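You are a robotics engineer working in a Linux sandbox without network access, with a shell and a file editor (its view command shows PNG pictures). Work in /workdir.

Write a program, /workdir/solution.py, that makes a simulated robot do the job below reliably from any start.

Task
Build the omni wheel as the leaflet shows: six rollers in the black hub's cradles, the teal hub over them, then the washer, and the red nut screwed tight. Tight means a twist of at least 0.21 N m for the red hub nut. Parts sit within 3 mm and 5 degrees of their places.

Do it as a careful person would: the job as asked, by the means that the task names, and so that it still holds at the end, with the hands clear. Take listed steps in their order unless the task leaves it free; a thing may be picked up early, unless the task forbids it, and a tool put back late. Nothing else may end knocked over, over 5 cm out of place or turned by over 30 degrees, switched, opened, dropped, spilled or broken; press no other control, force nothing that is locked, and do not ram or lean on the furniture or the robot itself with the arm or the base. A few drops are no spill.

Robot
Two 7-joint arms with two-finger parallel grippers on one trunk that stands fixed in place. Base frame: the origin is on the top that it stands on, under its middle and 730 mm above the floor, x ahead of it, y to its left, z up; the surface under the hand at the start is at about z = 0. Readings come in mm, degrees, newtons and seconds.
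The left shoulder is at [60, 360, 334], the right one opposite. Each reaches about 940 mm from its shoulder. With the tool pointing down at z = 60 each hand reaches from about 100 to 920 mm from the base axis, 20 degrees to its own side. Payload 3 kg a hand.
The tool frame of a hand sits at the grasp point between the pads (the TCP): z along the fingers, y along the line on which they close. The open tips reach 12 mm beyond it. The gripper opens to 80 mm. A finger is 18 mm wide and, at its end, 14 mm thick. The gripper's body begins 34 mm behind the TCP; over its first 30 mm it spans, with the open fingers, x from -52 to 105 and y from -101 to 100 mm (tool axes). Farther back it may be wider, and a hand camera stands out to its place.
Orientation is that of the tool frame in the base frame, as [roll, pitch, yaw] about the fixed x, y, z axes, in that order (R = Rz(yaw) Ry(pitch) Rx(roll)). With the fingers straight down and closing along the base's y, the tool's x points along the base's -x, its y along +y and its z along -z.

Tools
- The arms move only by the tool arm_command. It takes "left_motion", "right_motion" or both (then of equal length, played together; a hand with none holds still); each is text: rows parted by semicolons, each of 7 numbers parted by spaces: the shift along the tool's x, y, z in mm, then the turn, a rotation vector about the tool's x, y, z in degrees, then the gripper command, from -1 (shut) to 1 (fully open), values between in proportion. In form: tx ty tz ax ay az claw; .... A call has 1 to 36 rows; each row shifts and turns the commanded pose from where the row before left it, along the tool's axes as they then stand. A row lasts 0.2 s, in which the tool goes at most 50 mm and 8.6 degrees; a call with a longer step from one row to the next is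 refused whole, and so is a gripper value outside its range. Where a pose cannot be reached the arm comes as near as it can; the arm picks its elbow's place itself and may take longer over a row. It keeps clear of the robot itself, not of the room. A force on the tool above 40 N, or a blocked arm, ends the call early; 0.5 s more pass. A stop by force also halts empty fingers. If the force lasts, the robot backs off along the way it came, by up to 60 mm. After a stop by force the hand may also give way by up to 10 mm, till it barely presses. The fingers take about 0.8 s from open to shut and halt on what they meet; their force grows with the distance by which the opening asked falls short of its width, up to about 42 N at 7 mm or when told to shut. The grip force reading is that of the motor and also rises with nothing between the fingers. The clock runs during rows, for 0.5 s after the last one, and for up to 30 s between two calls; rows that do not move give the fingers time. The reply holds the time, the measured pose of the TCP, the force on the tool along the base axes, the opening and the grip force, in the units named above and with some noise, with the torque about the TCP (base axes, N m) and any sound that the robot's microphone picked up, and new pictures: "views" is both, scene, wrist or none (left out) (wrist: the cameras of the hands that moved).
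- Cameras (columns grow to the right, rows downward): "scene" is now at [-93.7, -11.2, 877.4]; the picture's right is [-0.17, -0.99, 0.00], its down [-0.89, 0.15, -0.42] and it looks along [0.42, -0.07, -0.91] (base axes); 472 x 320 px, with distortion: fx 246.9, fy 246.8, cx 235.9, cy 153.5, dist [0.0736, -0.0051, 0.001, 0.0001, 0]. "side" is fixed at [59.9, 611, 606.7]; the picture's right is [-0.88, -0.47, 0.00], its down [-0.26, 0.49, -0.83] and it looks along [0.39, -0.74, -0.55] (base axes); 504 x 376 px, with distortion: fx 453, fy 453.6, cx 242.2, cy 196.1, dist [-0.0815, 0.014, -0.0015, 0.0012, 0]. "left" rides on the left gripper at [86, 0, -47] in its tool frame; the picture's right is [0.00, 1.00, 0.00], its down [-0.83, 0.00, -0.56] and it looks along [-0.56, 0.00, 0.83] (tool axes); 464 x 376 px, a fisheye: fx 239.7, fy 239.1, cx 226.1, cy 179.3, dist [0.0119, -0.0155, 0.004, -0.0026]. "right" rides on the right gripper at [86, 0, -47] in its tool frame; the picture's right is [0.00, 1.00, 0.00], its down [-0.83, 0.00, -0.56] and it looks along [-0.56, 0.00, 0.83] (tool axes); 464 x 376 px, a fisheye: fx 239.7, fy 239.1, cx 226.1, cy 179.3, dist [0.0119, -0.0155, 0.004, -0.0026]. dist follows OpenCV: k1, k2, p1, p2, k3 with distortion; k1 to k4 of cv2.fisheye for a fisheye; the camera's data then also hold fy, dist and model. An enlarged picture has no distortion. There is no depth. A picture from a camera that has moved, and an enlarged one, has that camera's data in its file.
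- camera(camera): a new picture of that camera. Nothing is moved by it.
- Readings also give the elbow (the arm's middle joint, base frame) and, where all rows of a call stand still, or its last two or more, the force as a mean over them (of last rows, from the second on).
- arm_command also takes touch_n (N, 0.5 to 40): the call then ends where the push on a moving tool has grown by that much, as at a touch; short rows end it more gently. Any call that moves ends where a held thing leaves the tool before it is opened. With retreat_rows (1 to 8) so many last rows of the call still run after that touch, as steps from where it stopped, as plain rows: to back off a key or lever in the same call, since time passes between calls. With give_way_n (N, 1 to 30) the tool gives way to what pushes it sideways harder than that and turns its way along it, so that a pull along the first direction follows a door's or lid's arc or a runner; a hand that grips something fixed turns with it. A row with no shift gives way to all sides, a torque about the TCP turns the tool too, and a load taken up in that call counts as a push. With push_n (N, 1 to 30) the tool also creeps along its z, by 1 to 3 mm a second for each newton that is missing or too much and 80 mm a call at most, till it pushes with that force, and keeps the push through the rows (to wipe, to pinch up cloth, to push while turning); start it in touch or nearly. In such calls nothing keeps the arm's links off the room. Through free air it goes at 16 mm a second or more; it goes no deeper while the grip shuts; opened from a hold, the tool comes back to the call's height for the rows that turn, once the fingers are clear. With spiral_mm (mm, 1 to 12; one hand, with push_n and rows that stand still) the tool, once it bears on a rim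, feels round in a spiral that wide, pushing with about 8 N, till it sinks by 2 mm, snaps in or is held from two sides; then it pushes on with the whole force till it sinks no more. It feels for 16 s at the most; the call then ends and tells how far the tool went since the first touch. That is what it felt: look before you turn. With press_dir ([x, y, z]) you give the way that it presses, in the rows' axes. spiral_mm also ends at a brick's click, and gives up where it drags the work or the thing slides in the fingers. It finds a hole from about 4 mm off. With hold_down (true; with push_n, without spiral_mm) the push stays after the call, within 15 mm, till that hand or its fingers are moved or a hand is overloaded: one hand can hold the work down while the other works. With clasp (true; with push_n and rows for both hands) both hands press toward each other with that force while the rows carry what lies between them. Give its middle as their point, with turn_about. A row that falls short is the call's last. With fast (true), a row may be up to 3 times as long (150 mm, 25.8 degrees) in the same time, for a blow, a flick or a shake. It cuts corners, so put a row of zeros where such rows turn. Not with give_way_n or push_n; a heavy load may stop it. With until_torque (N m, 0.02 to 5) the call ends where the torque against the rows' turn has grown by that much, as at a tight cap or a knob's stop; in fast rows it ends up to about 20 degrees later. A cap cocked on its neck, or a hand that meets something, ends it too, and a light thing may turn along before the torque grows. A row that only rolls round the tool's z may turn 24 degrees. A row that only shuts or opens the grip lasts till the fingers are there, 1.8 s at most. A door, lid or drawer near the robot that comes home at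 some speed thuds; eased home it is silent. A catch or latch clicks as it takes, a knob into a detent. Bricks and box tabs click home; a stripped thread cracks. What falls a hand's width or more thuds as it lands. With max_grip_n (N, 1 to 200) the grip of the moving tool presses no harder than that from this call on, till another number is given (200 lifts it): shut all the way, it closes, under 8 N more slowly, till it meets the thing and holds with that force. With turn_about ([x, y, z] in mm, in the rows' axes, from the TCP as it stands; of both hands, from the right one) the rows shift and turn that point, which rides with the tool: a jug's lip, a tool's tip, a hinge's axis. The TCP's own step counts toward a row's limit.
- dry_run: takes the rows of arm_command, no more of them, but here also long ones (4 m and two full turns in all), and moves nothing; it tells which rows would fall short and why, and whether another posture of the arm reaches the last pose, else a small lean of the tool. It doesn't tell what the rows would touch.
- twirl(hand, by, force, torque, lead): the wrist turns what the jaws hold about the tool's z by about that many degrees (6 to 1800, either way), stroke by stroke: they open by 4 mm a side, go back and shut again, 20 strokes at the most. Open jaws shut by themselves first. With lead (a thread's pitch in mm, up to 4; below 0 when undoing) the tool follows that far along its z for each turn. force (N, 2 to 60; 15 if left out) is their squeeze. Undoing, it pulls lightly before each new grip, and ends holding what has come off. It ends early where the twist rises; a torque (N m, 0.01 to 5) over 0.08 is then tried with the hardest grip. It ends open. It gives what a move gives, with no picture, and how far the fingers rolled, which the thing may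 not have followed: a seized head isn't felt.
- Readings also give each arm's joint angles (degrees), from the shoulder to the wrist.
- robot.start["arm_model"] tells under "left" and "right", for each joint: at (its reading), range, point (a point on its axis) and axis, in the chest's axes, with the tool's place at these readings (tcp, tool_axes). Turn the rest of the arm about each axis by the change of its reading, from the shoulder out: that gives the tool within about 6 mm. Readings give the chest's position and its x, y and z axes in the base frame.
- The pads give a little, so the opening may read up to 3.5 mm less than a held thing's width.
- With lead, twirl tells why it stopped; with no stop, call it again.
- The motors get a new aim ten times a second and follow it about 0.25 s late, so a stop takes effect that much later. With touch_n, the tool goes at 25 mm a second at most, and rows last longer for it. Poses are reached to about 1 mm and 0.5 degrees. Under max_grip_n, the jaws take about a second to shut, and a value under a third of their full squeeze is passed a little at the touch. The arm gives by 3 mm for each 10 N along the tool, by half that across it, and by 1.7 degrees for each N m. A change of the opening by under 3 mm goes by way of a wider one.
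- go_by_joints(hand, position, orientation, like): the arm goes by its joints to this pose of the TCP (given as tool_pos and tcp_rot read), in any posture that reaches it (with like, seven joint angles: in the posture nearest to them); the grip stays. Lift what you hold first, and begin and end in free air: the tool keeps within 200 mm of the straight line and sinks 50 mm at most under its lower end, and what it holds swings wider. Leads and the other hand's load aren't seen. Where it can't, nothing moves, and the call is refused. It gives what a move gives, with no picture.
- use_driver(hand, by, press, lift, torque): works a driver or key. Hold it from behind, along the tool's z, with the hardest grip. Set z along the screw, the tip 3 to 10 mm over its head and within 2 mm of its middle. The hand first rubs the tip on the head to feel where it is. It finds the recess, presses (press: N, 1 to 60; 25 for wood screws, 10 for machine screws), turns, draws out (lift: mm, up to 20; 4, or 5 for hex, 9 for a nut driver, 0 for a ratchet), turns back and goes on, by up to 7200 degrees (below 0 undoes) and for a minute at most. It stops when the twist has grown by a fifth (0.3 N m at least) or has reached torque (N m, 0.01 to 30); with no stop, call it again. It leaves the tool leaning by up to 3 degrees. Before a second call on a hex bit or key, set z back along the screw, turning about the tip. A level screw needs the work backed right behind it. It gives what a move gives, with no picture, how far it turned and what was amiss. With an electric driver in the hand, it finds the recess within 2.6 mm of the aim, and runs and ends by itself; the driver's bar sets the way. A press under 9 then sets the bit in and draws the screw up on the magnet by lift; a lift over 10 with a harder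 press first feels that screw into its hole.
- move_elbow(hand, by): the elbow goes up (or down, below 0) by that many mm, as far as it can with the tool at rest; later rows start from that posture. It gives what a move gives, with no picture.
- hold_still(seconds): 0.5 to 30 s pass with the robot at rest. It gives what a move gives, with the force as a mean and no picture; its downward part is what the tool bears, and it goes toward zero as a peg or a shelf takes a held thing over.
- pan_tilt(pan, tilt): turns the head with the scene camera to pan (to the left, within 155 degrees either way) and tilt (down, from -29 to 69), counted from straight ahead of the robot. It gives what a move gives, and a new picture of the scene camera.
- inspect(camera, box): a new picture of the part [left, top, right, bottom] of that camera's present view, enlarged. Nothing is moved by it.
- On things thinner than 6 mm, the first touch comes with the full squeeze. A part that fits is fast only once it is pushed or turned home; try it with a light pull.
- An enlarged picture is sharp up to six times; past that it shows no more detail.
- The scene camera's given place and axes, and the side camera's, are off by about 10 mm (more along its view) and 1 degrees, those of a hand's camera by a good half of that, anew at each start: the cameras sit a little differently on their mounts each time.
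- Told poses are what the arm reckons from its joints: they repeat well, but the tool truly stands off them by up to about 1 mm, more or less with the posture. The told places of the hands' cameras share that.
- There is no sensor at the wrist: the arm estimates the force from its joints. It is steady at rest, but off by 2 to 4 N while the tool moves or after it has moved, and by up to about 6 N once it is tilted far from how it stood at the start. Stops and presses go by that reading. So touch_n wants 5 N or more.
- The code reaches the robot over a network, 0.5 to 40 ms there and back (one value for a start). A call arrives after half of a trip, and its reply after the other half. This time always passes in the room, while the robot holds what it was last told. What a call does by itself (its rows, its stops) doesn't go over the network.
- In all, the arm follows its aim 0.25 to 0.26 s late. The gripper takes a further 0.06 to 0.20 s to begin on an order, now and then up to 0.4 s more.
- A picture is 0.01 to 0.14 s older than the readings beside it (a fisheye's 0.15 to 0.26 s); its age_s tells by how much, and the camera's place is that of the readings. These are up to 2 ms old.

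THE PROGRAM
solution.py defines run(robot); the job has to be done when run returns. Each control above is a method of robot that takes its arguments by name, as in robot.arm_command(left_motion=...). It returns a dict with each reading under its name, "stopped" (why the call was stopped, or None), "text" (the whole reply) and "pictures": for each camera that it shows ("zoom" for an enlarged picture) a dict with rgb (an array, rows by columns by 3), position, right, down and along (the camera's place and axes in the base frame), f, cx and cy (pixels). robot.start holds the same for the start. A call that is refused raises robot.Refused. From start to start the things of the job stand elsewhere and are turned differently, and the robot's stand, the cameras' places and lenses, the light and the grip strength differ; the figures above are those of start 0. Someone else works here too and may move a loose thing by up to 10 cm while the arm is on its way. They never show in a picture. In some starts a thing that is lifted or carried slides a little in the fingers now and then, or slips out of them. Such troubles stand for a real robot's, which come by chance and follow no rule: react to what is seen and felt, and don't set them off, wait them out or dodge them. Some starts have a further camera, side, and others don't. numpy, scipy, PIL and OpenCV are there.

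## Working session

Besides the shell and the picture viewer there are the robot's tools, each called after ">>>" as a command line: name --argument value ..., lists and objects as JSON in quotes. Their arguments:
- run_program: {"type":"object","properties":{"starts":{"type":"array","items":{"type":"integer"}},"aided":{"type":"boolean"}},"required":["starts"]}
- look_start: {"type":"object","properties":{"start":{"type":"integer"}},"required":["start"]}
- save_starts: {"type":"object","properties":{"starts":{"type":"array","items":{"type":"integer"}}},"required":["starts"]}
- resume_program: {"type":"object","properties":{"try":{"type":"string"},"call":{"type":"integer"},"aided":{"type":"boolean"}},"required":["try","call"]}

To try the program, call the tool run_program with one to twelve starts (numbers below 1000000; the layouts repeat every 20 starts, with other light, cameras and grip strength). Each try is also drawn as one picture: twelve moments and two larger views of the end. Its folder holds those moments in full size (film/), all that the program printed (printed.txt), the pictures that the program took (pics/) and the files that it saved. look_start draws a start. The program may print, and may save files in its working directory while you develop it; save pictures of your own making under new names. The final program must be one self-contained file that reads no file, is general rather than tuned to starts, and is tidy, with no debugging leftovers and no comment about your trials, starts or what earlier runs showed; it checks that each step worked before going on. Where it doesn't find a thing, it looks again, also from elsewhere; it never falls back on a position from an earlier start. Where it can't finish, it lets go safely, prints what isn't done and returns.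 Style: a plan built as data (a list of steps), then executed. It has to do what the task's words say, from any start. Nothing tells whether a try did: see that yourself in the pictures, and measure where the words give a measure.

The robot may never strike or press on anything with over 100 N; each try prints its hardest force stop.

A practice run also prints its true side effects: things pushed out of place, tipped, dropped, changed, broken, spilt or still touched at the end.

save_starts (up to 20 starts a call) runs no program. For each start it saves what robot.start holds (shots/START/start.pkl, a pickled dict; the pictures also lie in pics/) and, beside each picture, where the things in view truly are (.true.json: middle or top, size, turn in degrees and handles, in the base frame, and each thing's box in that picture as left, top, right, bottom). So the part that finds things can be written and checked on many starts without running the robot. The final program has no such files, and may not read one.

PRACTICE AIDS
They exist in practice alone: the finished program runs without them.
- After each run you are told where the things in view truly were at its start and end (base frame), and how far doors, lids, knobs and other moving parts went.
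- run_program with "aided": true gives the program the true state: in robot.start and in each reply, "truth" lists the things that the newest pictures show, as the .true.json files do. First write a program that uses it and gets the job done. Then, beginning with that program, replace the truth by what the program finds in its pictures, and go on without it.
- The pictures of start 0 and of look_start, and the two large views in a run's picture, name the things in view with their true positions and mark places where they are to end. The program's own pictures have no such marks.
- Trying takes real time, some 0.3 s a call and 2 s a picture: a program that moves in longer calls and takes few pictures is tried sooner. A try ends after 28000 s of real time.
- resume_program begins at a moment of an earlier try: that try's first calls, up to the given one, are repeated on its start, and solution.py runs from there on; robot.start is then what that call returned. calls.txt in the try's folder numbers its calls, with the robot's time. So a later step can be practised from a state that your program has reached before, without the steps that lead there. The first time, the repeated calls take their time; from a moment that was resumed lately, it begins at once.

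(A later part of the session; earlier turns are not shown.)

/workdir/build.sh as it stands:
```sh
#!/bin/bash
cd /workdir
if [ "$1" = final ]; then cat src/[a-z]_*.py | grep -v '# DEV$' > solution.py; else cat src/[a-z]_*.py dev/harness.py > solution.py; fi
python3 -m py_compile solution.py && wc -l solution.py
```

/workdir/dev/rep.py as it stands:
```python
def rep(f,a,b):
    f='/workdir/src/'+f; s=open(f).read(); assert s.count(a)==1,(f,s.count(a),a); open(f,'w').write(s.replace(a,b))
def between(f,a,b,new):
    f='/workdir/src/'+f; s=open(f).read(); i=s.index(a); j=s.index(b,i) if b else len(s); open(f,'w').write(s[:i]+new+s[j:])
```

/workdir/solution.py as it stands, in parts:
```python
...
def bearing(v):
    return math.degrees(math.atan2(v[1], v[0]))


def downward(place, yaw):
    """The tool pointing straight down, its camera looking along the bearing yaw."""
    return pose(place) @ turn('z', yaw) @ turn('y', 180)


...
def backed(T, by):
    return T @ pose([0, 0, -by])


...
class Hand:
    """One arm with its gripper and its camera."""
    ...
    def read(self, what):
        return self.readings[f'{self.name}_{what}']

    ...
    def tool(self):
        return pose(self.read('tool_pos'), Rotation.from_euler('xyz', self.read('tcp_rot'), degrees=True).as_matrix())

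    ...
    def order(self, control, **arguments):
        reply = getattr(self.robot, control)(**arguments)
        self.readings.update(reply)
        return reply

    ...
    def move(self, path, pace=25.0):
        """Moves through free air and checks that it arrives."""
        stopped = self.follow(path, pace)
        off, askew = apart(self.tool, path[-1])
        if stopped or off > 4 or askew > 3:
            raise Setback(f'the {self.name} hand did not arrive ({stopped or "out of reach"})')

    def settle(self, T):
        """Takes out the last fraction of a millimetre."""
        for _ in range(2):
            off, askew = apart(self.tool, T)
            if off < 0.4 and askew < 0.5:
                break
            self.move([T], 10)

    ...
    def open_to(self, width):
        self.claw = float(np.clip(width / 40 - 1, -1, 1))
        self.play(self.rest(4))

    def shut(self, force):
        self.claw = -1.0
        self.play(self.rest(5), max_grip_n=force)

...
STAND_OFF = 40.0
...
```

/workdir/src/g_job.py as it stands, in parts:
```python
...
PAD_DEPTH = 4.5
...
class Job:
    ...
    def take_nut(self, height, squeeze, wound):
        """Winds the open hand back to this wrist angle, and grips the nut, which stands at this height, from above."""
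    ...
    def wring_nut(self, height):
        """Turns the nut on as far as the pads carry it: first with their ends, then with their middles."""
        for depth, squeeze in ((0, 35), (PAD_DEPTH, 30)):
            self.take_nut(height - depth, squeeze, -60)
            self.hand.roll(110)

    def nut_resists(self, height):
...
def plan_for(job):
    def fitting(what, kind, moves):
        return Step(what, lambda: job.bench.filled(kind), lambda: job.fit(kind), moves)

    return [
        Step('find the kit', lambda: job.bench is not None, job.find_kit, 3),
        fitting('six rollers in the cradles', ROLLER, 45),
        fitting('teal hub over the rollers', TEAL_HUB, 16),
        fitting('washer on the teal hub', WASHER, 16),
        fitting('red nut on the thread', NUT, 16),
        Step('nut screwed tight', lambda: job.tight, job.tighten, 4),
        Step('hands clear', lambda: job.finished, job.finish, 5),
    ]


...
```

>>> run_program --starts '[3001,3004,3005,3007,3011,3016]'

```text
start 3001: the program ran to its end; ended at 689 s after 443 calls; force stops 0; side effects: none; picture: runs/056_start3001/film.png
truly, at the start (base frame, mm): orange roller middle [414.0, -177.0, 18.0], turned 40.0 degrees; orange roller middle [243.0, 86.0, 18.0], turned 102.0 degrees; orange roller middle [252.0, 144.0, 18.0], turned -35.0 degrees; orange roller middle [454.0, 208.0, 10.0], turned -144.0 degrees; orange roller middle [197.0, -62.0, 10.0], turned -60.0 degrees; orange roller middle [408.0, 288.0, 10.0], turned -117.0 degrees; teal upper hub middle [260.0, -269.0, 19.0], turned -145.0 degrees; steel hub washer middle [368.0, -265.0, 19.0], turned -90.0 degrees; red hub nut middle [383.0, -367.0, 7.0], turned -34.0 degrees; leaflet middle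 [601.0, -18.0, 133.0], turned -87.0 degrees; orange club t-shirt middle [586.0, -450.0, 39.0], its own corners (two of the hem, then the upper outer ends) [[667.0, -454.0, 6.0], [591.0, -472.0, 5.0], [570.0, -351.0, 5.0], [647.0, -523.0, 7.0]], the middle of its top edge [494.0, -397.0, 6.0], 17% lying open; gray shirt tote middle [595.0, -440.0, 43.0], turned 90.0 degrees; black lower hub middle [328.0, -20.0, 31.0], turned -90.0 degrees; omni wheel kit board middle [320.0, -20.0, 12.0], turned -90.0 degrees
truly, at the end (base frame, mm): orange roller middle [363.0, -40.0, 19.0], turned 59.0 degrees; orange roller middle [291.0, 1.0, 19.0], turned 59.0 degrees; orange roller middle [363.0, 2.0, 19.0], turned -60.0 degrees; orange roller middle [327.0, 22.0, 19.0], turned 180.0 degrees; orange roller middle [291.0, -40.0, 19.0], turned -60.0 degrees; orange roller middle [327.0, -62.0, 19.0], turned -180.0 degrees; teal upper hub middle [327.0, -19.0, 29.0], turned -150.0 degrees; steel hub washer middle [327.0, -19.0, 38.0], turned -96.0 degrees; red hub nut middle [327.0, -20.0, 46.0], turned -92.0 degrees
six rollers in the cradles: the left hand did not arrive (stopped in row 6 (left hand): the held thing left the tool; the commanded pose is now the measured one)
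The wheel is built and its nut is tight.

start 3004: the program ran to its end; ended at 696 s after 438 calls; force stops 0; side effects: none; picture: runs/056_start3004/film.png
truly, at the start (base frame, mm): orange roller middle [446.0, 35.0, 10.0], turned 131.0 degrees; orange roller middle [346.0, 350.0, 10.0], turned 158.0 degrees; orange roller middle [228.0, 210.0, 18.0], turned 16.0 degrees; orange roller middle [439.0, 285.0, 10.0], turned 115.0 degrees; orange roller middle [241.0, -27.0, 18.0], turned -144.0 degrees; orange roller middle [236.0, 308.0, 18.0], turned -149.0 degrees; teal upper hub middle [204.0, -183.0, 14.0], turned -149.0 degrees; steel hub washer middle [368.0, -215.0, 19.0], turned -90.0 degrees; red hub nut middle [445.0, -120.0, 7.0], turned -15.0 degrees; leaflet middle [592.0, 71.0, 133.0], turned -92.0 degrees; orange club t-shirt middle [586.0, -400.0, 39.0], its own corners (two of the hem, then the upper outer ends) [[667.0, -404.0, 6.0], [591.0, -422.0, 5.0], [570.0, -301.0, 5.0], [647.0, -473.0, 7.0]], the middle of its top edge [494.0, -347.0, 6.0], 17% lying open; gray shirt tote middle [595.0, -390.0, 43.0], turned 90.0 degrees
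truly, at the end (base frame, mm): orange roller middle [292.0, 10.0, 19.0], turned 119.0 degrees; orange roller middle [365.0, 51.0, 19.0], turned 119.0 degrees; orange roller middle [329.0, 72.0, 19.0], turned -1.0 degrees; orange roller middle [364.0, 8.0, 19.0], turned 60.0 degrees; orange roller middle [327.0, -12.0, 19.0], turned 179.0 degrees; orange roller middle [292.0, 51.0, 19.0], turned -120.0 degrees; teal upper hub middle [328.0, 30.0, 29.0], turned -151.0 degrees; steel hub washer middle [328.0, 30.0, 38.0], turned -94.0 degrees; red hub nut middle [328.0, 30.0, 46.0], turned -104.0 degrees
The wheel is built and its nut is tight.

start 3005: the program ran to its end; ended at 661 s after 438 calls; force stops 0; side effects: none; picture: runs/056_start3005/film.png
truly, at the start (base frame, mm): orange roller middle [413.0, 10.0, 18.0], turned 173.0 degrees; orange roller middle [197.0, 138.0, 10.0], turned 146.0 degrees; orange roller middle [431.0, 79.0, 13.0], turned 176.0 degrees; orange roller middle [256.0, 372.0, 10.0], turned -134.0 degrees; orange roller middle [244.0, 213.0, 18.0], turned 56.0 degrees; orange roller middle [238.0, 83.0, 18.0], turned -171.0 degrees; teal upper hub middle [272.0, -133.0, 19.0], turned 91.0 degrees; steel hub washer middle [368.0, -215.0, 19.0], turned -90.0 degrees; red hub nut middle [451.0, -164.0, 7.0], turned 116.0 degrees; orange club t-shirt middle [586.0, -400.0, 39.0], its own corners (two of the hem, then the upper outer ends) [[667.0, -404.0, 6.0], [591.0, -422.0, 5.0], [570.0, -301.0, 5.0], [647.0, -473.0, 7.0]], the middle of its top edge [494.0, -347.0, 6.0], 17% lying open; leaflet middle [590.0, 33.0, 133.0], turned -92.0 degrees; gray shirt tote middle [595.0, -390.0, 43.0], turned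 90.0 degrees
truly, at the end (base frame, mm): orange roller middle [328.0, -13.0, 19.0], turned 179.0 degrees; orange roller middle [329.0, 71.0, 19.0], turned 180.0 degrees; orange roller middle [292.0, 8.0, 19.0], turned 119.0 degrees; orange roller middle [365.0, 50.0, 19.0], turned -60.0 degrees; orange roller middle [292.0, 50.0, 19.0], turned 60.0 degrees; orange roller middle [364.0, 7.0, 19.0], turned -121.0 degrees; teal upper hub middle [328.0, 29.0, 29.0], turned 89.0 degrees; steel hub washer middle [328.0, 29.0, 38.0], turned -94.0 degrees; red hub nut middle [328.0, 29.0, 46.0], turned 19.0 degrees
The wheel is built and its nut is tight.

start 3007: the program ran to its end; ended at 764 s after 484 calls; force stops 0; side effects: none; picture: runs/056_start3007/film.png
truly, at the start (base frame, mm): orange roller middle [222.0, 227.0, 18.0], turned 62.0 degrees; orange roller middle [268.0, 176.0, 18.0], turned -18.0 degrees; orange roller middle [247.0, 104.0, 18.0], turned -72.0 degrees; orange roller middle [483.0, 66.0, 10.0], turned -85.0 degrees; orange roller middle [457.0, 307.0, 10.0], turned -91.0 degrees; orange roller middle [374.0, 339.0, 10.0], turned -115.0 degrees; teal upper hub middle [251.0, -105.0, 16.0], turned 160.0 degrees; steel hub washer middle [368.0, -215.0, 19.0], turned -90.0 degrees; red hub nut middle [416.0, -182.0, 15.0], turned -47.0 degrees; leaflet middle [587.0, 19.0, 133.0], turned -97.0 degrees; orange club t-shirt middle [586.0, -400.0, 39.0], its own corners (two of the hem, then the upper outer ends) [[667.0, -404.0, 6.0], [591.0, -422.0, 5.0], [570.0, -301.0, 5.0], [647.0, -473.0, 7.0]], the middle of its top edge [494.0, -347.0, 6.0], 17% lying open; gray shirt tote middle [595.0, -390.0, 43.0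], turned 90.0 degrees; black lower hub middle [328.0, 30.0, 31.0], turned -90.0 degrees; omni wheel kit board middle [320.0, 30.0, 12.0], turned -90.0 degrees
truly, at the end (base frame, mm): orange roller middle [292.0, 51.0, 19.0], turned 60.0 degrees; orange roller middle [365.0, 51.0, 19.0], turned 119.0 degrees; orange roller middle [291.0, 10.0, 19.0], turned -60.0 degrees; orange roller middle [328.0, -12.0, 19.0], turned 180.0 degrees; orange roller middle [364.0, 9.0, 19.0], turned -121.0 degrees; orange roller middle [328.0, 72.0, 19.0], turned 179.0 degrees; teal upper hub middle [328.0, 30.0, 29.0], turned 149.0 degrees; steel hub washer middle [328.0, 30.0, 38.0], turned -62.0 degrees; red hub nut middle [328.0, 30.0, 46.0], turned -80.0 degrees
six rollers in the cradles: the roller is not where it was
teal hub over the rollers: the right hand did not arrive (stopped in row 6 (right hand): the held thing left the tool; the commanded pose is now the measured one)
red nut on the thread: the right hand did not arrive (stopped in row 7 (right hand): the held thing left the tool; the commanded pose is now the measured one)
The wheel is built and its nut is tight.

start 3011: the program ran to its end; ended at 757 s after 478 calls; force stops 2, the hardest at 40 N; side effects: none; picture: runs/056_start3011/film.png
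truly, at the start (base frame, mm): orange roller middle [239.0, 177.0, 18.0], turned -31.0 degrees; orange roller middle [451.0, -39.0, 10.0], turned -84.0 degrees; orange roller middle [409.0, -9.0, 18.0], turned 81.0 degrees; orange roller middle [395.0, 179.0, 18.0], turned -89.0 degrees; orange roller middle [202.0, 26.0, 10.0], turned 103.0 degrees; orange roller middle [201.0, -47.0, 10.0], turned 111.0 degrees; teal upper hub middle [400.0, -220.0, 16.0], turned -121.0 degrees; steel hub washer middle [368.0, -315.0, 19.0], turned -90.0 degrees; red hub nut middle [245.0, -120.0, 15.0], turned 93.0 degrees; leaflet middle [613.0, -100.0, 133.0], turned -89.0 degrees; orange club t-shirt middle [586.0, -500.0, 39.0], its own corners (two of the hem, then the upper outer ends) [[667.0, -505.0, 6.0], [591.0, -523.0, 5.0], [570.0, -402.0, 5.0], [647.0, -573.0, 7.0]], the middle of its top edge [494.0, -447.0, 6.0], 17% lying open; gray shirt tote middle [595.0, -490.0, 43.0], turned 90.0 degrees; black lower hub middle [328.0, -70.0, 31.0], turned -90.0 degrees; omni wheel kit board middle [320.0, -70.0, 12.0], turned -90.0 degrees
truly, at the end (base frame, mm): orange roller middle [366.0, -49.0, 19.0], turned -61.0 degrees; orange roller middle [331.0, -28.0, 19.0], turned 179.0 degrees; orange roller middle [294.0, -48.0, 19.0], turned 60.0 degrees; orange roller middle [293.0, -90.0, 19.0], turned -60.0 degrees; orange roller middle [330.0, -111.0, 19.0], turned -1.0 degrees; orange roller middle [366.0, -90.0, 19.0], turned 60.0 degrees; teal upper hub middle [330.0, -69.0, 29.0], turned -151.0 degrees; steel hub washer middle [329.0, -69.0, 38.0], turned -60.0 degrees; red hub nut middle [330.0, -69.0, 46.0], turned -13.0 degrees
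red nut on the thread: the right hand has no clear way
nut screwed tight: the left hand did not roll round (stopped in row 6 (left hand): the force on the tool passed its limit at 40 N (the readings are from after the stop); the commanded pose is now the measured one)
nut screwed tight: the left hand did not roll round (stopped in row 5 (left hand): the force on the tool passed its limit at 40 N (the readings are from after the stop); the commanded pose is now the measured one)
The wheel is built and its nut is tight.

start 3016: the program ran to its end; ended at 805 s after 500 calls; force stops 0; side effects: none; picture: runs/056_start3016/film.png
truly, at the start (base frame, mm): orange roller middle [244.0, 233.0, 10.0], turned 177.0 degrees; orange roller middle [340.0, 88.0, 18.0], turned -22.0 degrees; orange roller middle [337.0, 167.0, 18.0], turned -159.0 degrees; orange roller middle [223.0, 173.0, 18.0], turned 6.0 degrees; orange roller middle [446.0, 193.0, 10.0], turned 38.0 degrees; orange roller middle [235.0, -42.0, 18.0], turned 120.0 degrees; teal upper hub middle [336.0, -190.0, 20.0], turned -107.0 degrees; steel hub washer middle [368.0, -315.0, 19.0], turned -90.0 degrees; red hub nut middle [231.0, -135.0, 15.0], turned 161.0 degrees; leaflet middle [601.0, -62.0, 133.0], turned -95.0 degrees; black lower hub middle [328.0, -70.0, 31.0], turned -90.0 degrees; omni wheel kit board middle [320.0, -70.0, 12.0], turned -90.0 degrees; orange club t-shirt middle [586.0, -500.0, 39.0], its own corners (two of the hem, then the upper outer ends) [[667.0, -505.0, 6.0], [591.0, -523.0, 5.0], [570.0, -402.0, 5.0], [647.0, -573.0, 7.0]], the middle of its top edge [494.0, -447.0, 6.0], 17% lying open; gray shirt tote middle [595.0, -490.0, 43.0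], turned 90.0 degrees
truly, at the end (base frame, mm): orange roller middle [291.0, -91.0, 19.0], turned 119.0 degrees; orange roller middle [327.0, -112.0, 19.0], turned 0.0 degrees; orange roller middle [291.0, -49.0, 19.0], turned -121.0 degrees; orange roller middle [328.0, -28.0, 19.0], turned 0.0 degrees; orange roller middle [363.0, -91.0, 19.0], turned 59.0 degrees; orange roller middle [364.0, -49.0, 19.0], turned 119.0 degrees; teal upper hub middle [327.0, -70.0, 29.0], turned -91.0 degrees; steel hub washer middle [327.0, -70.0, 38.0], turned -64.0 degrees; red hub nut middle [327.0, -70.0, 46.0], turned 91.0 degrees
six rollers in the cradles: the fingers met something on the way to the roller
six rollers in the cradles: the right hand did not arrive (stopped in row 13 (right hand): the held thing left the tool; the commanded pose is now the measured one)
The wheel is built and its nut is tight.
```

```bash
cd /workdir; sed -n '300,480p' runs/056_start3011/calls.txt | awk '{printf "%s:%s:%s  ", $1,$2,substr($4,1,3)} END{print ""}'; ls runs/056_start3011/film; ls runs/056_start3011/pics | grep png | tail -14
```

```text
300:456.0:arm  301:457.3:arm  302:458.6:arm  303:460.0:arm  304:461.1:arm  305:463.0:arm  306:466.5:arm  307:468.4:arm  308:471.8:arm  309:472.9:arm  310:474.0:arm  311:476.1:arm  312:479.6:arm  313:481.2:arm  314:484.7:arm  315:485.8:arm  316:486.9:arm  317:489.0:arm  318:492.6:arm  319:494.1:arm  320:497.6:arm  321:499.5:arm  322:503.0:arm  323:504.5:arm  324:508.1:arm  325:510.0:arm  326:513.5:arm  327:515.0:arm  328:518.5:arm  329:519.6:arm  330:521.8:arm  331:525.3:arm  332:526.8:arm  333:530.3:arm  334:531.4:arm  335:532.5:arm  336:534.7:arm  337:538.2:arm  338:539.7:arm  339:543.2:arm  340:544.3:arm  341:545.4:arm  342:547.6:arm  343:549.1:arm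  344:550.6:arm  345:551.8:arm  346:552.9:arm  347:554.0:arm  348:555.9:arm  349:557.8:arm  350:559.4:arm  351:561.3:arm  352:562.4:arm  353:563.5:arm  354:565.4:arm  355:567.3:arm  356:569.0:arm  357:570.6:arm  358:571.7:arm  359:572.8:arm  360:574.7:arm  361:575.9:arm  362:577.4:arm  363:578.9:arm  364:580.0:arm  365:581.1:arm  366:583.0:arm  367:585.0:arm  368:586.5:arm  369:588.4:arm  370:589.5:arm  371:590.6:arm  372:592.4:arm  373:594.0:arm  374:595.5:arm  375:598.0:arm  376:598.1:dry  377:604.2:arm  378:605.6:go_  379:606.6:arm  380:607.9:arm  381:607.9:dry  382:612.2:arm  383:612.3:ins  384:612.3:ins  385:614.0:arm  386:615.3:arm  387:616.6:arm  388:617.9:arm  389:619.0:arm  390:620.9:arm  391:622.5:arm  392:624.0:arm  393:625.4:arm  394:626.5:arm  395:627.6:arm  396:629.3:arm  397:631.2:arm  398:632.9:arm  399:634.6:arm  400:635.8:arm  401:636.9:arm  402:638.8:arm  403:640.7:arm  404:642.9:arm  405:644.4:arm  406:645.5:arm  407:647.4:arm  408:648.3:arm  409:650.0:arm  410:651.5:arm  411:652.7:arm  412:653.8:arm  413:655.7:arm  414:657.6:arm  415:659.6:arm  416:661.5:arm  417:662.6:arm  418:663.7:arm  419:665.6:arm  420:667.0:arm  421:668.5:arm  422:671.0:arm  423:671.1:dry  424:676.6:arm  425:678.2:go_  426:679.1:arm  427:680.4:arm  428:680.5:dry  429:684.4:arm  430:684.4:ins  431:684.5:ins  432:686.1:arm  433:687.5:arm  434:688.8:arm  435:690.1:arm  436:692.2:arm  437:693.2:arm  438:694.7:arm  439:696.2:arm  440:697.3:arm  441:698.4:arm  442:700.1:arm  443:702.1:arm  444:703.8:arm  445:705.5:arm  446:706.6:arm  447:707.7:arm  448:709.5:arm  449:711.4:arm  450:712.9:arm  451:714.4:arm  452:715.5:arm  453:716.6:arm  454:718.4:arm  455:720.8:arm  456:722.3:arm  457:723.8:arm  458:724.9:arm  459:726.0:arm  460:727.9:arm  461:729.8:arm  462:731.4:arm  463:733.3:arm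  464:734.4:arm  465:735.5:arm  466:737.4:arm  467:739.4:arm  468:740.9:arm  469:742.8:arm  470:742.8:ins  471:743.0:dry  472:749.5:arm  473:750.9:go_  474:751.8:arm  475:751.8:ins  476:751.9:cam  477:755.7:go_  478:756.6:arm  
00_0s.png
01_23s.png
02_63s.png
03_87s.png
04_136s.png
05_177s.png
06_255s.png
07_320s.png
08_445s.png
09_551s.png
10_717s.png
11_757s.png
311_zoom.png
317_zoom.png
320_zoom.png
321_zoom.png
326_zoom.png
337_zoom.png
338_zoom.png
428_zoom.png
429_zoom.png
477_zoom.png
478_zoom.png
518_zoom.png
523_zoom.png
524_left.png
```

View /workdir/runs/056_start3011/film.png

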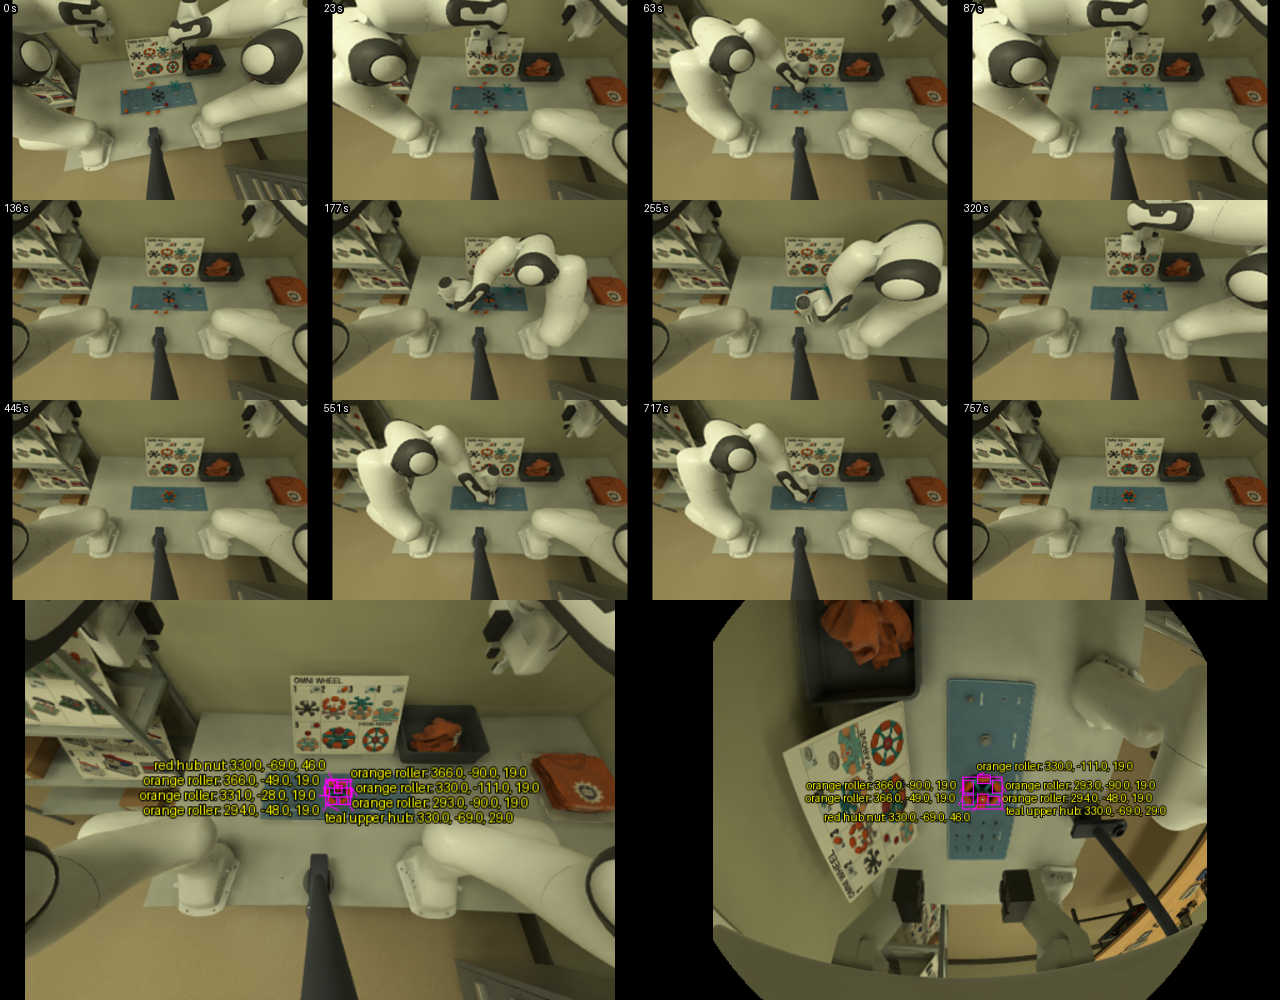

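```bash
cd /workdir; cat > dev/exp_nut.py <<'EOF'


def run(robot):
    np.set_printoptions(suppress=True, precision=2, linewidth=170)
    if 'left' not in robot.start['pictures']:
        robot.start['pictures']['left'] = robot.camera(camera='left')['pictures']['left']
    R = dict(robot.start)
    h = Hand(robot, 'left', R); h.claw = -1
    h.order('inspect', camera='left', box=[100, 100, 360, 360])
    def things():
        return {t['name']: t for t in R.get('truth', [])}
    def truth():
        T = things(); n, w, t = (T.get(k, {}) for k in ('red hub nut', 'steel hub washer', 'teal upper hub'))
        return 'w %.0f at %s op %.1f grip %.0f F %s T %s nut %s %s washer %s %s' % (h.wrist, h.tool[:3, 3], h.opening, h.read('grasp_force'), h.read('ft_force'), h.read('wrist_torque'), n.get('yaw', 0) - t.get('yaw', 0), n.get('centre'), w.get('yaw', 0) - t.get('yaw', 0), w.get('centre'))
    print('start', truth(), things().get('teal upper hub'))
    centre = h.tool[:3, 3].copy()
    def take(z, squeeze, wound):
        h.open_to(37); h.roll(wound - h.wrist)
        h.settle(downward([centre[0], centre[1], z], bearing(-h.tool[:3, 0])))
        h.shut(squeeze)
    def roll(by, rate):
        try: h.roll(by, rate=rate)
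        except Setback as e: print('   STOP', str(e)[:90])
    for k in range(5):
        roll(22, 22); print('   ', truth())
    for z in (53, 52, 51.5, 51, 50.5):
        take(z, 30, -60); print('take', z, truth())
        roll(110, 24); print('   ', truth())
        take(z, 30, -60)
        for k in range(2):
            roll(40, 8); print('   slow', truth())
    h.open_to(37)
    h.move([backed(h.tool, STAND_OFF)], 8)
EOF
cat src/[a-z]_*.py | grep -v '# DEV$' > solution.py; cat dev/exp_nut.py >> solution.py; python3 -m py_compile solution.py
```

```text
(no output)
```

>>> resume_program --try "056_start3011" --call 372 --aided true

```text
start 3011: the program ran to its end; ended at 699 s after 68 calls; force stops 0; side effects: none; picture: runs/057_start3011/film.png
truly, at the start (base frame, mm): orange roller middle [239.0, 177.0, 18.0], turned -31.0 degrees; orange roller middle [451.0, -39.0, 10.0], turned -84.0 degrees; orange roller middle [409.0, -9.0, 18.0], turned 81.0 degrees; orange roller middle [395.0, 179.0, 18.0], turned -89.0 degrees; orange roller middle [202.0, 26.0, 10.0], turned 103.0 degrees; orange roller middle [201.0, -47.0, 10.0], turned 111.0 degrees; teal upper hub middle [400.0, -220.0, 16.0], turned -121.0 degrees; steel hub washer middle [368.0, -315.0, 19.0], turned -90.0 degrees; red hub nut middle [245.0, -120.0, 15.0], turned 93.0 degrees; leaflet middle [613.0, -100.0, 133.0], turned -89.0 degrees; orange club t-shirt middle [586.0, -500.0, 39.0], its own corners (two of the hem, then the upper outer ends) [[667.0, -505.0, 6.0], [591.0, -523.0, 5.0], [570.0, -402.0, 5.0], [647.0, -573.0, 7.0]], the middle of its top edge [494.0, -447.0, 6.0], 17% lying open; gray shirt tote middle [595.0, -490.0, 43.0], turned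 90.0 degrees; black lower hub middle [328.0, -70.0, 31.0], turned -90.0 degrees; omni wheel kit board middle [320.0, -70.0, 12.0], turned -90.0 degrees
truly, at the end (base frame, mm): orange roller middle [365.0, -48.0, 19.0], turned -61.0 degrees; orange roller middle [330.0, -27.0, 19.0], turned 179.0 degrees; orange roller middle [293.0, -48.0, 19.0], turned 59.0 degrees; orange roller middle [292.0, -90.0, 19.0], turned -61.0 degrees; orange roller middle [328.0, -111.0, 19.0], turned -1.0 degrees; orange roller middle [365.0, -91.0, 19.0], turned 60.0 degrees; teal upper hub middle [329.0, -69.0, 29.0], turned -151.0 degrees; steel hub washer middle [329.0, -69.0, 38.0], turned -60.0 degrees; red hub nut middle [329.0, -69.0, 46.0], turned -15.0 degrees; black lower hub middle [329.0, -69.0, 31.0], turned -91.0 degrees; omni wheel kit board middle [321.0, -69.0, 12.0], turned -90.0 degrees; leaflet middle [613.0, -100.0, 133.0], turned -89.0 degrees
 [328.8 -68.5  51.7] op 27.0 grip 32 F [-2.9, 1.1, 0.9] T [-0.13, -0.01, 0.09] nut 158.0 [329.0, -69.0, 46.0] washer 90.0 [329.0, -69.0, 38.0]
    w 47 at [329.6 -69.2  53.2] op 27.0 grip 32 F [1.1, -0.3, 3.8] T [0.01, 0.3, 0.05] nut 148.0 [329.0, -69.0, 46.0] washer 91.0 [328.0, -69.0, 38.0]
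   slow w -12 at [328.8 -68.6  52.2] op 27.0 grip 32 F [-0.4, 1.1, -1.3] T [-0.13, 0.05, 0.11] nut 142.0 [329.0, -69.0, 46.0] washer 91.0 [328.0, -69.0, 38.0]
   slow w 23 at [328.8 -68.9  52.3] op 27.0 grip 32 F [0.3, -1.9, 1.2] T [-0.01, -0.02, -0.04] nut 139.0 [329.0, -69.0, 46.0] washer 91.0 [328.0, -69.0, 38.0]
take 51.5 w -49 at [328.7 -69.   51.5] op 27.4 grip 32 F [0.1, -0.5, -1.3] T [0.02, 0.0, -0.04] nut 138.0 [329.0, -69.0, 46.0] washer 90.0 [329.0, -69.0, 38.0]
    w 46 at [328.6 -69.2  52.8] op 27.0 grip 32 F [-3.7, 1.7, 5.5] T [0.16, 0.02, -0.04] nut 137.0 [329.0, -69.0, 46.0] washer 91.0 [328.0, -69.0, 38.0]
   slow w -12 at [328.8 -68.8  51.3] op 27.0 grip 32 F [-1.0, -1.2, 0.9] T [0.02, 0.12, 0.12] nut 137.0 [329.0, -69.0, 46.0] washer 91.0 [328.0, -69.0, 38.0]
   slow w 23 at [328.8 -69.   51.7] op 27.0 grip 32 F [-0.1, -0.2, 0.6] T [-0.01, 0.07, -0.04] nut 137.0 [329.0, -69.0, 46.0] washer 91.0 [328.0, -69.0, 38.0]
take 51 w -48 at [328.4 -69.   51.1] op 27.0 grip 32 F [0.5, 0.7, 0.1] T [-0.16, 0.08, -0.04] nut 137.0 [329.0, -69.0, 46.0] washer 91.0 [328.0, -69.0, 38.0]
    w 47 at [328.2 -69.2  51.6] op 27.0 grip 32 F [-1.6, 1.4, 3.2] T [-0.13, -0.05, -0.23] nut 137.0 [329.0, -69.0, 46.0] washer 91.0 [328.0, -69.0, 38.0]
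   slow w -11 at [328.8 -68.6  51.2] op 27.0 grip 32 F [-0.6, 0.6, -0.5] T [0.0, 0.02, 0.16] nut 137.0 [329.0, -69.0, 46.0] washer 91.0 [328.0, -69.0, 38.0]
   slow w 24 at [328.7 -69.2  51.4] op 27.0 grip 32 F [0.5, -0.5, 0.5] T [-0.02, 0.11, -0.01] nut 137.0 [329.0, -69.0, 46.0] washer 91.0 [328.0, -69.0, 38.0]
take 50.5 w -48 at [328.3 -68.5  50.1] op 27.0 grip 32 F [-2.0, 0.1, 1.1] T [-0.01, 0.12, 0.03] nut 137.0 [329.0, -69.0, 46.0] washer 91.0 [328.0, -69.0, 38.0]
    w 47 at [328.5 -69.3  50.9] op 27.0 grip 31 F [-0.1, -2.5, 0.7] T [-0.02, 0.01, -0.01] nut 136.0 [329.0, -69.0, 46.0] washer 91.0 [328.0, -69.0, 38.0]
   slow w -12 at [328.9 -68.5  50.3] op 27.0 grip 32 F [2.7, 0.3, -0.1] T [-0.05, 0.3, 0.01] nut 136.0 [329.0, -69.0, 46.0] washer 91.0 [328.0, -69.0, 38.0]
   slow w 24 at [328.8 -68.9  50.6] op 27.0 grip 32 F [1.2, -1.7, 0.4] T [-0.01, -0.03, 0.02] nut 136.0 [329.0, -69.0, 46.0] washer 91.0 [328.0, -69.0, 38.0]
```

```bash
cd /workdir; cp dev/final_v2.py solution.py; cat runs/057_start3011/printed.txt | cut -c1-260
```

```text
start w -46 at [328.9 -68.6  50.9] op 27.0 grip 33 F [-0.7, -0.7, 1.0] T [0.06, -0.08, -0.05] nut 172.0 [329.0, -69.0, 46.0] washer 90.0 [329.0, -69.0, 38.0] {'name': 'teal upper hub', 'centre': [329.0, -69.0, 29.0], 'size': [96.0, 102.0, 15.0], 'yaw': -150.0,
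    w -27 at [328.8 -69.1  50.9] op 27.4 grip 32 F [1.7, -0.2, 0.1] T [-0.01, 0.07, -0.12] nut 172.0 [329.0, -69.0, 46.0] washer 91.0 [328.0, -70.0, 38.0]
    w -8 at [329.3 -68.4  51. ] op 27.0 grip 32 F [-0.3, 3.6, 1.2] T [-0.05, -0.09, 0.04] nut 167.0 [329.0, -70.0, 46.0] washer 91.0 [328.0, -70.0, 38.0]
    w 11 at [329.6 -68.4  51. ] op 27.4 grip 32 F [2.6, 3.5, 0.7] T [-0.08, 0.08, 0.09] nut 162.0 [328.0, -70.0, 46.0] washer 91.0 [328.0, -70.0, 38.0]
    w 30 at [328.7 -69.3  51.2] op 27.0 grip 32 F [0.3, 0.0, 0.4] T [0.01, 0.11, 0.2] nut 160.0 [329.0, -70.0, 46.0] washer 91.0 [328.0, -70.0, 38.0]
    w 49 at [327.9 -69.3  51.7] op 27.0 grip 32 F [-2.1, -1.8, 2.5] T [-0.08, -0.07, 0.27] nut 159.0 [329.0, -69.0, 46.0] washer 91.0 [328.0, -70.0, 38.0]
take 53 w -46 at [328.8 -69.1  53.2] op 26.6 grip 32 F [-0.8, 0.9, 0.2] T [0.07, 0.03, -0.01] nut 158.0 [329.0, -69.0, 46.0] washer 90.0 [328.0, -70.0, 38.0]
    w 49 at [328.8 -69.2  53.4] op 27.0 grip 32 F [-0.2, -2.0, 0.3] T [-0.15, -0.04, 0.04] nut 159.0 [328.0, -69.0, 46.0] washer 91.0 [328.0, -69.0, 39.0]
   slow w -12 at [328.6 -69.1  53.4] op 27.0 grip 33 F [0.0, -1.3, -0.8] T [0.08, -0.01, -0.02] nut 159.0 [329.0, -69.0, 46.0] washer 91.0 [328.0, -69.0, 38.0]
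   slow w 24 at [329.4 -68.9  53.4] op 27.0 grip 32 F [-0.5, 0.5, 0.2] T [-0.07, -0.09, 0.1] nut 159.0 [328.0, -69.0, 46.0] washer 91.0 [328.0, -69.0, 38.0]
take 52 w -48 at [328.8 -68.5  51.7] op 27.0 grip 32 F [-2.9, 1.1, 0.9] T [-0.13, -0.01, 0.09] nut 158.0 [329.0, -69.0, 46.0] washer 90.0 [329.0, -69.0, 38.0]
    w 47 at [329.6 -69.2  53.2] op 27.0 grip 32 F [1.1, -0.3, 3.8] T [0.01, 0.3, 0.05] nut 148.0 [329.0, -69.0, 46.0] washer 91.0 [328.0, -69.0, 38.0]
   slow w -12 at [328.8 -68.6  52.2] op 27.0 grip 32 F [-0.4, 1.1, -1.3] T [-0.13, 0.05, 0.11] nut 142.0 [329.0, -69.0, 46.0] washer 91.0 [328.0, -69.0, 38.0]
   slow w 23 at [328.8 -68.9  52.3] op 27.0 grip 32 F [0.3, -1.9, 1.2] T [-0.01, -0.02, -0.04] nut 139.0 [329.0, -69.0, 46.0] washer 91.0 [328.0, -69.0, 38.0]
take 51.5 w -49 at [328.7 -69.   51.5] op 27.4 grip 32 F [0.1, -0.5, -1.3] T [0.02, 0.0, -0.04] nut 138.0 [329.0, -69.0, 46.0] washer 90.0 [329.0, -69.0, 38.0]
    w 46 at [328.6 -69.2  52.8] op 27.0 grip 32 F [-3.7, 1.7, 5.5] T [0.16, 0.02, -0.04] nut 137.0 [329.0, -69.0, 46.0] washer 91.0 [328.0, -69.0, 38.0]
   slow w -12 at [328.8 -68.8  51.3] op 27.0 grip 32 F [-1.0, -1.2, 0.9] T [0.02, 0.12, 0.12] nut 137.0 [329.0, -69.0, 46.0] washer 91.0 [328.0, -69.0, 38.0]
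   slow w 23 at [328.8 -69.   51.7] op 27.0 grip 32 F [-0.1, -0.2, 0.6] T [-0.01, 0.07, -0.04] nut 137.0 [329.0, -69.0, 46.0] washer 91.0 [328.0, -69.0, 38.0]
take 51 w -48 at [328.4 -69.   51.1] op 27.0 grip 32 F [0.5, 0.7, 0.1] T [-0.16, 0.08, -0.04] nut 137.0 [329.0, -69.0, 46.0] washer 91.0 [328.0, -69.0, 38.0]
    w 47 at [328.2 -69.2  51.6] op 27.0 grip 32 F [-1.6, 1.4, 3.2] T [-0.13, -0.05, -0.23] nut 137.0 [329.0, -69.0, 46.0] washer 91.0 [328.0, -69.0, 38.0]
   slow w -11 at [328.8 -68.6  51.2] op 27.0 grip 32 F [-0.6, 0.6, -0.5] T [0.0, 0.02, 0.16] nut 137.0 [329.0, -69.0, 46.0] washer 91.0 [328.0, -69.0, 38.0]
   slow w 24 at [328.7 -69.2  51.4] op 27.0 grip 32 F [0.5, -0.5, 0.5] T [-0.02, 0.11, -0.01] nut 137.0 [329.0, -69.0, 46.0] washer 91.0 [328.0, -69.0, 38.0]
take 50.5 w -48 at [328.3 -68.5  50.1] op 27.0 grip 32 F [-2.0, 0.1, 1.1] T [-0.01, 0.12, 0.03] nut 137.0 [329.0, -69.0, 46.0] washer 91.0 [328.0, -69.0, 38.0]
    w 47 at [328.5 -69.3  50.9] op 27.0 grip 31 F [-0.1, -2.5, 0.7] T [-0.02, 0.01, -0.01] nut 136.0 [329.0, -69.0, 46.0] washer 91.0 [328.0, -69.0, 38.0]
   slow w -12 at [328.9 -68.5  50.3] op 27.0 grip 32 F [2.7, 0.3, -0.1] T [-0.05, 0.3, 0.01] nut 136.0 [329.0, -69.0, 46.0] washer 91.0 [328.0, -69.0, 38.0]
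   slow w 24 at [328.8 -68.9  50.6] op 27.0 grip 32 F [1.2, -1.7, 0.4] T [-0.01, -0.03, 0.02] nut 136.0 [329.0, -69.0, 46.0] washer 91.0 [328.0, -69.0, 38.0]
```

```bash
cd /workdir; python3 - <<'EOF'
import sys; sys.path.insert(0,'dev')
from rep import *
rep('g_job.py','''first with their ends, then with their middles."""
        for depth, squeeze in ((0, 35), (PAD_DEPTH, 30)):
            self.take_nut(height - depth, squeeze, -60)
            self.hand.roll(110)
''','''first with their ends, then slowly with their middles."""
        for depth, squeeze, rate in ((0, 35, 24), (PAD_DEPTH, 30, 8)):
            self.take_nut(height - depth, squeeze, -60)
            self.hand.roll(110, rate)
''')
rep('g_job.py',"job.tighten, 4)","job.tighten, 6)")
EOF
./build.sh final; cp solution.py dev/final_v3.py; md5sum solution.py; awk 'length>120' solution.py | wc -l; diff dev/final_v2.py solution.py
```

```text
1969 solution.py
edf469ed50ea1f7139e9dce1e436178c  solution.py
0
1857,1858c1857,1858
<         """Turns the nut on as far as the pads carry it: first with their ends, then with their middles."""
<         for depth, squeeze in ((0, 35), (PAD_DEPTH, 30)):
---
>         """Turns the nut on as far as the pads carry it: first with their ends, then slowly with their middles."""
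>         for depth, squeeze, rate in ((0, 35, 24), (PAD_DEPTH, 30, 8)):
1860c1860
<             self.hand.roll(110)
---
>             self.hand.roll(110, rate)
1938c1938
<         Step('nut screwed tight', lambda: job.tight, job.tighten, 4),
---
>         Step('nut screwed tight', lambda: job.tight, job.tighten, 6),
```

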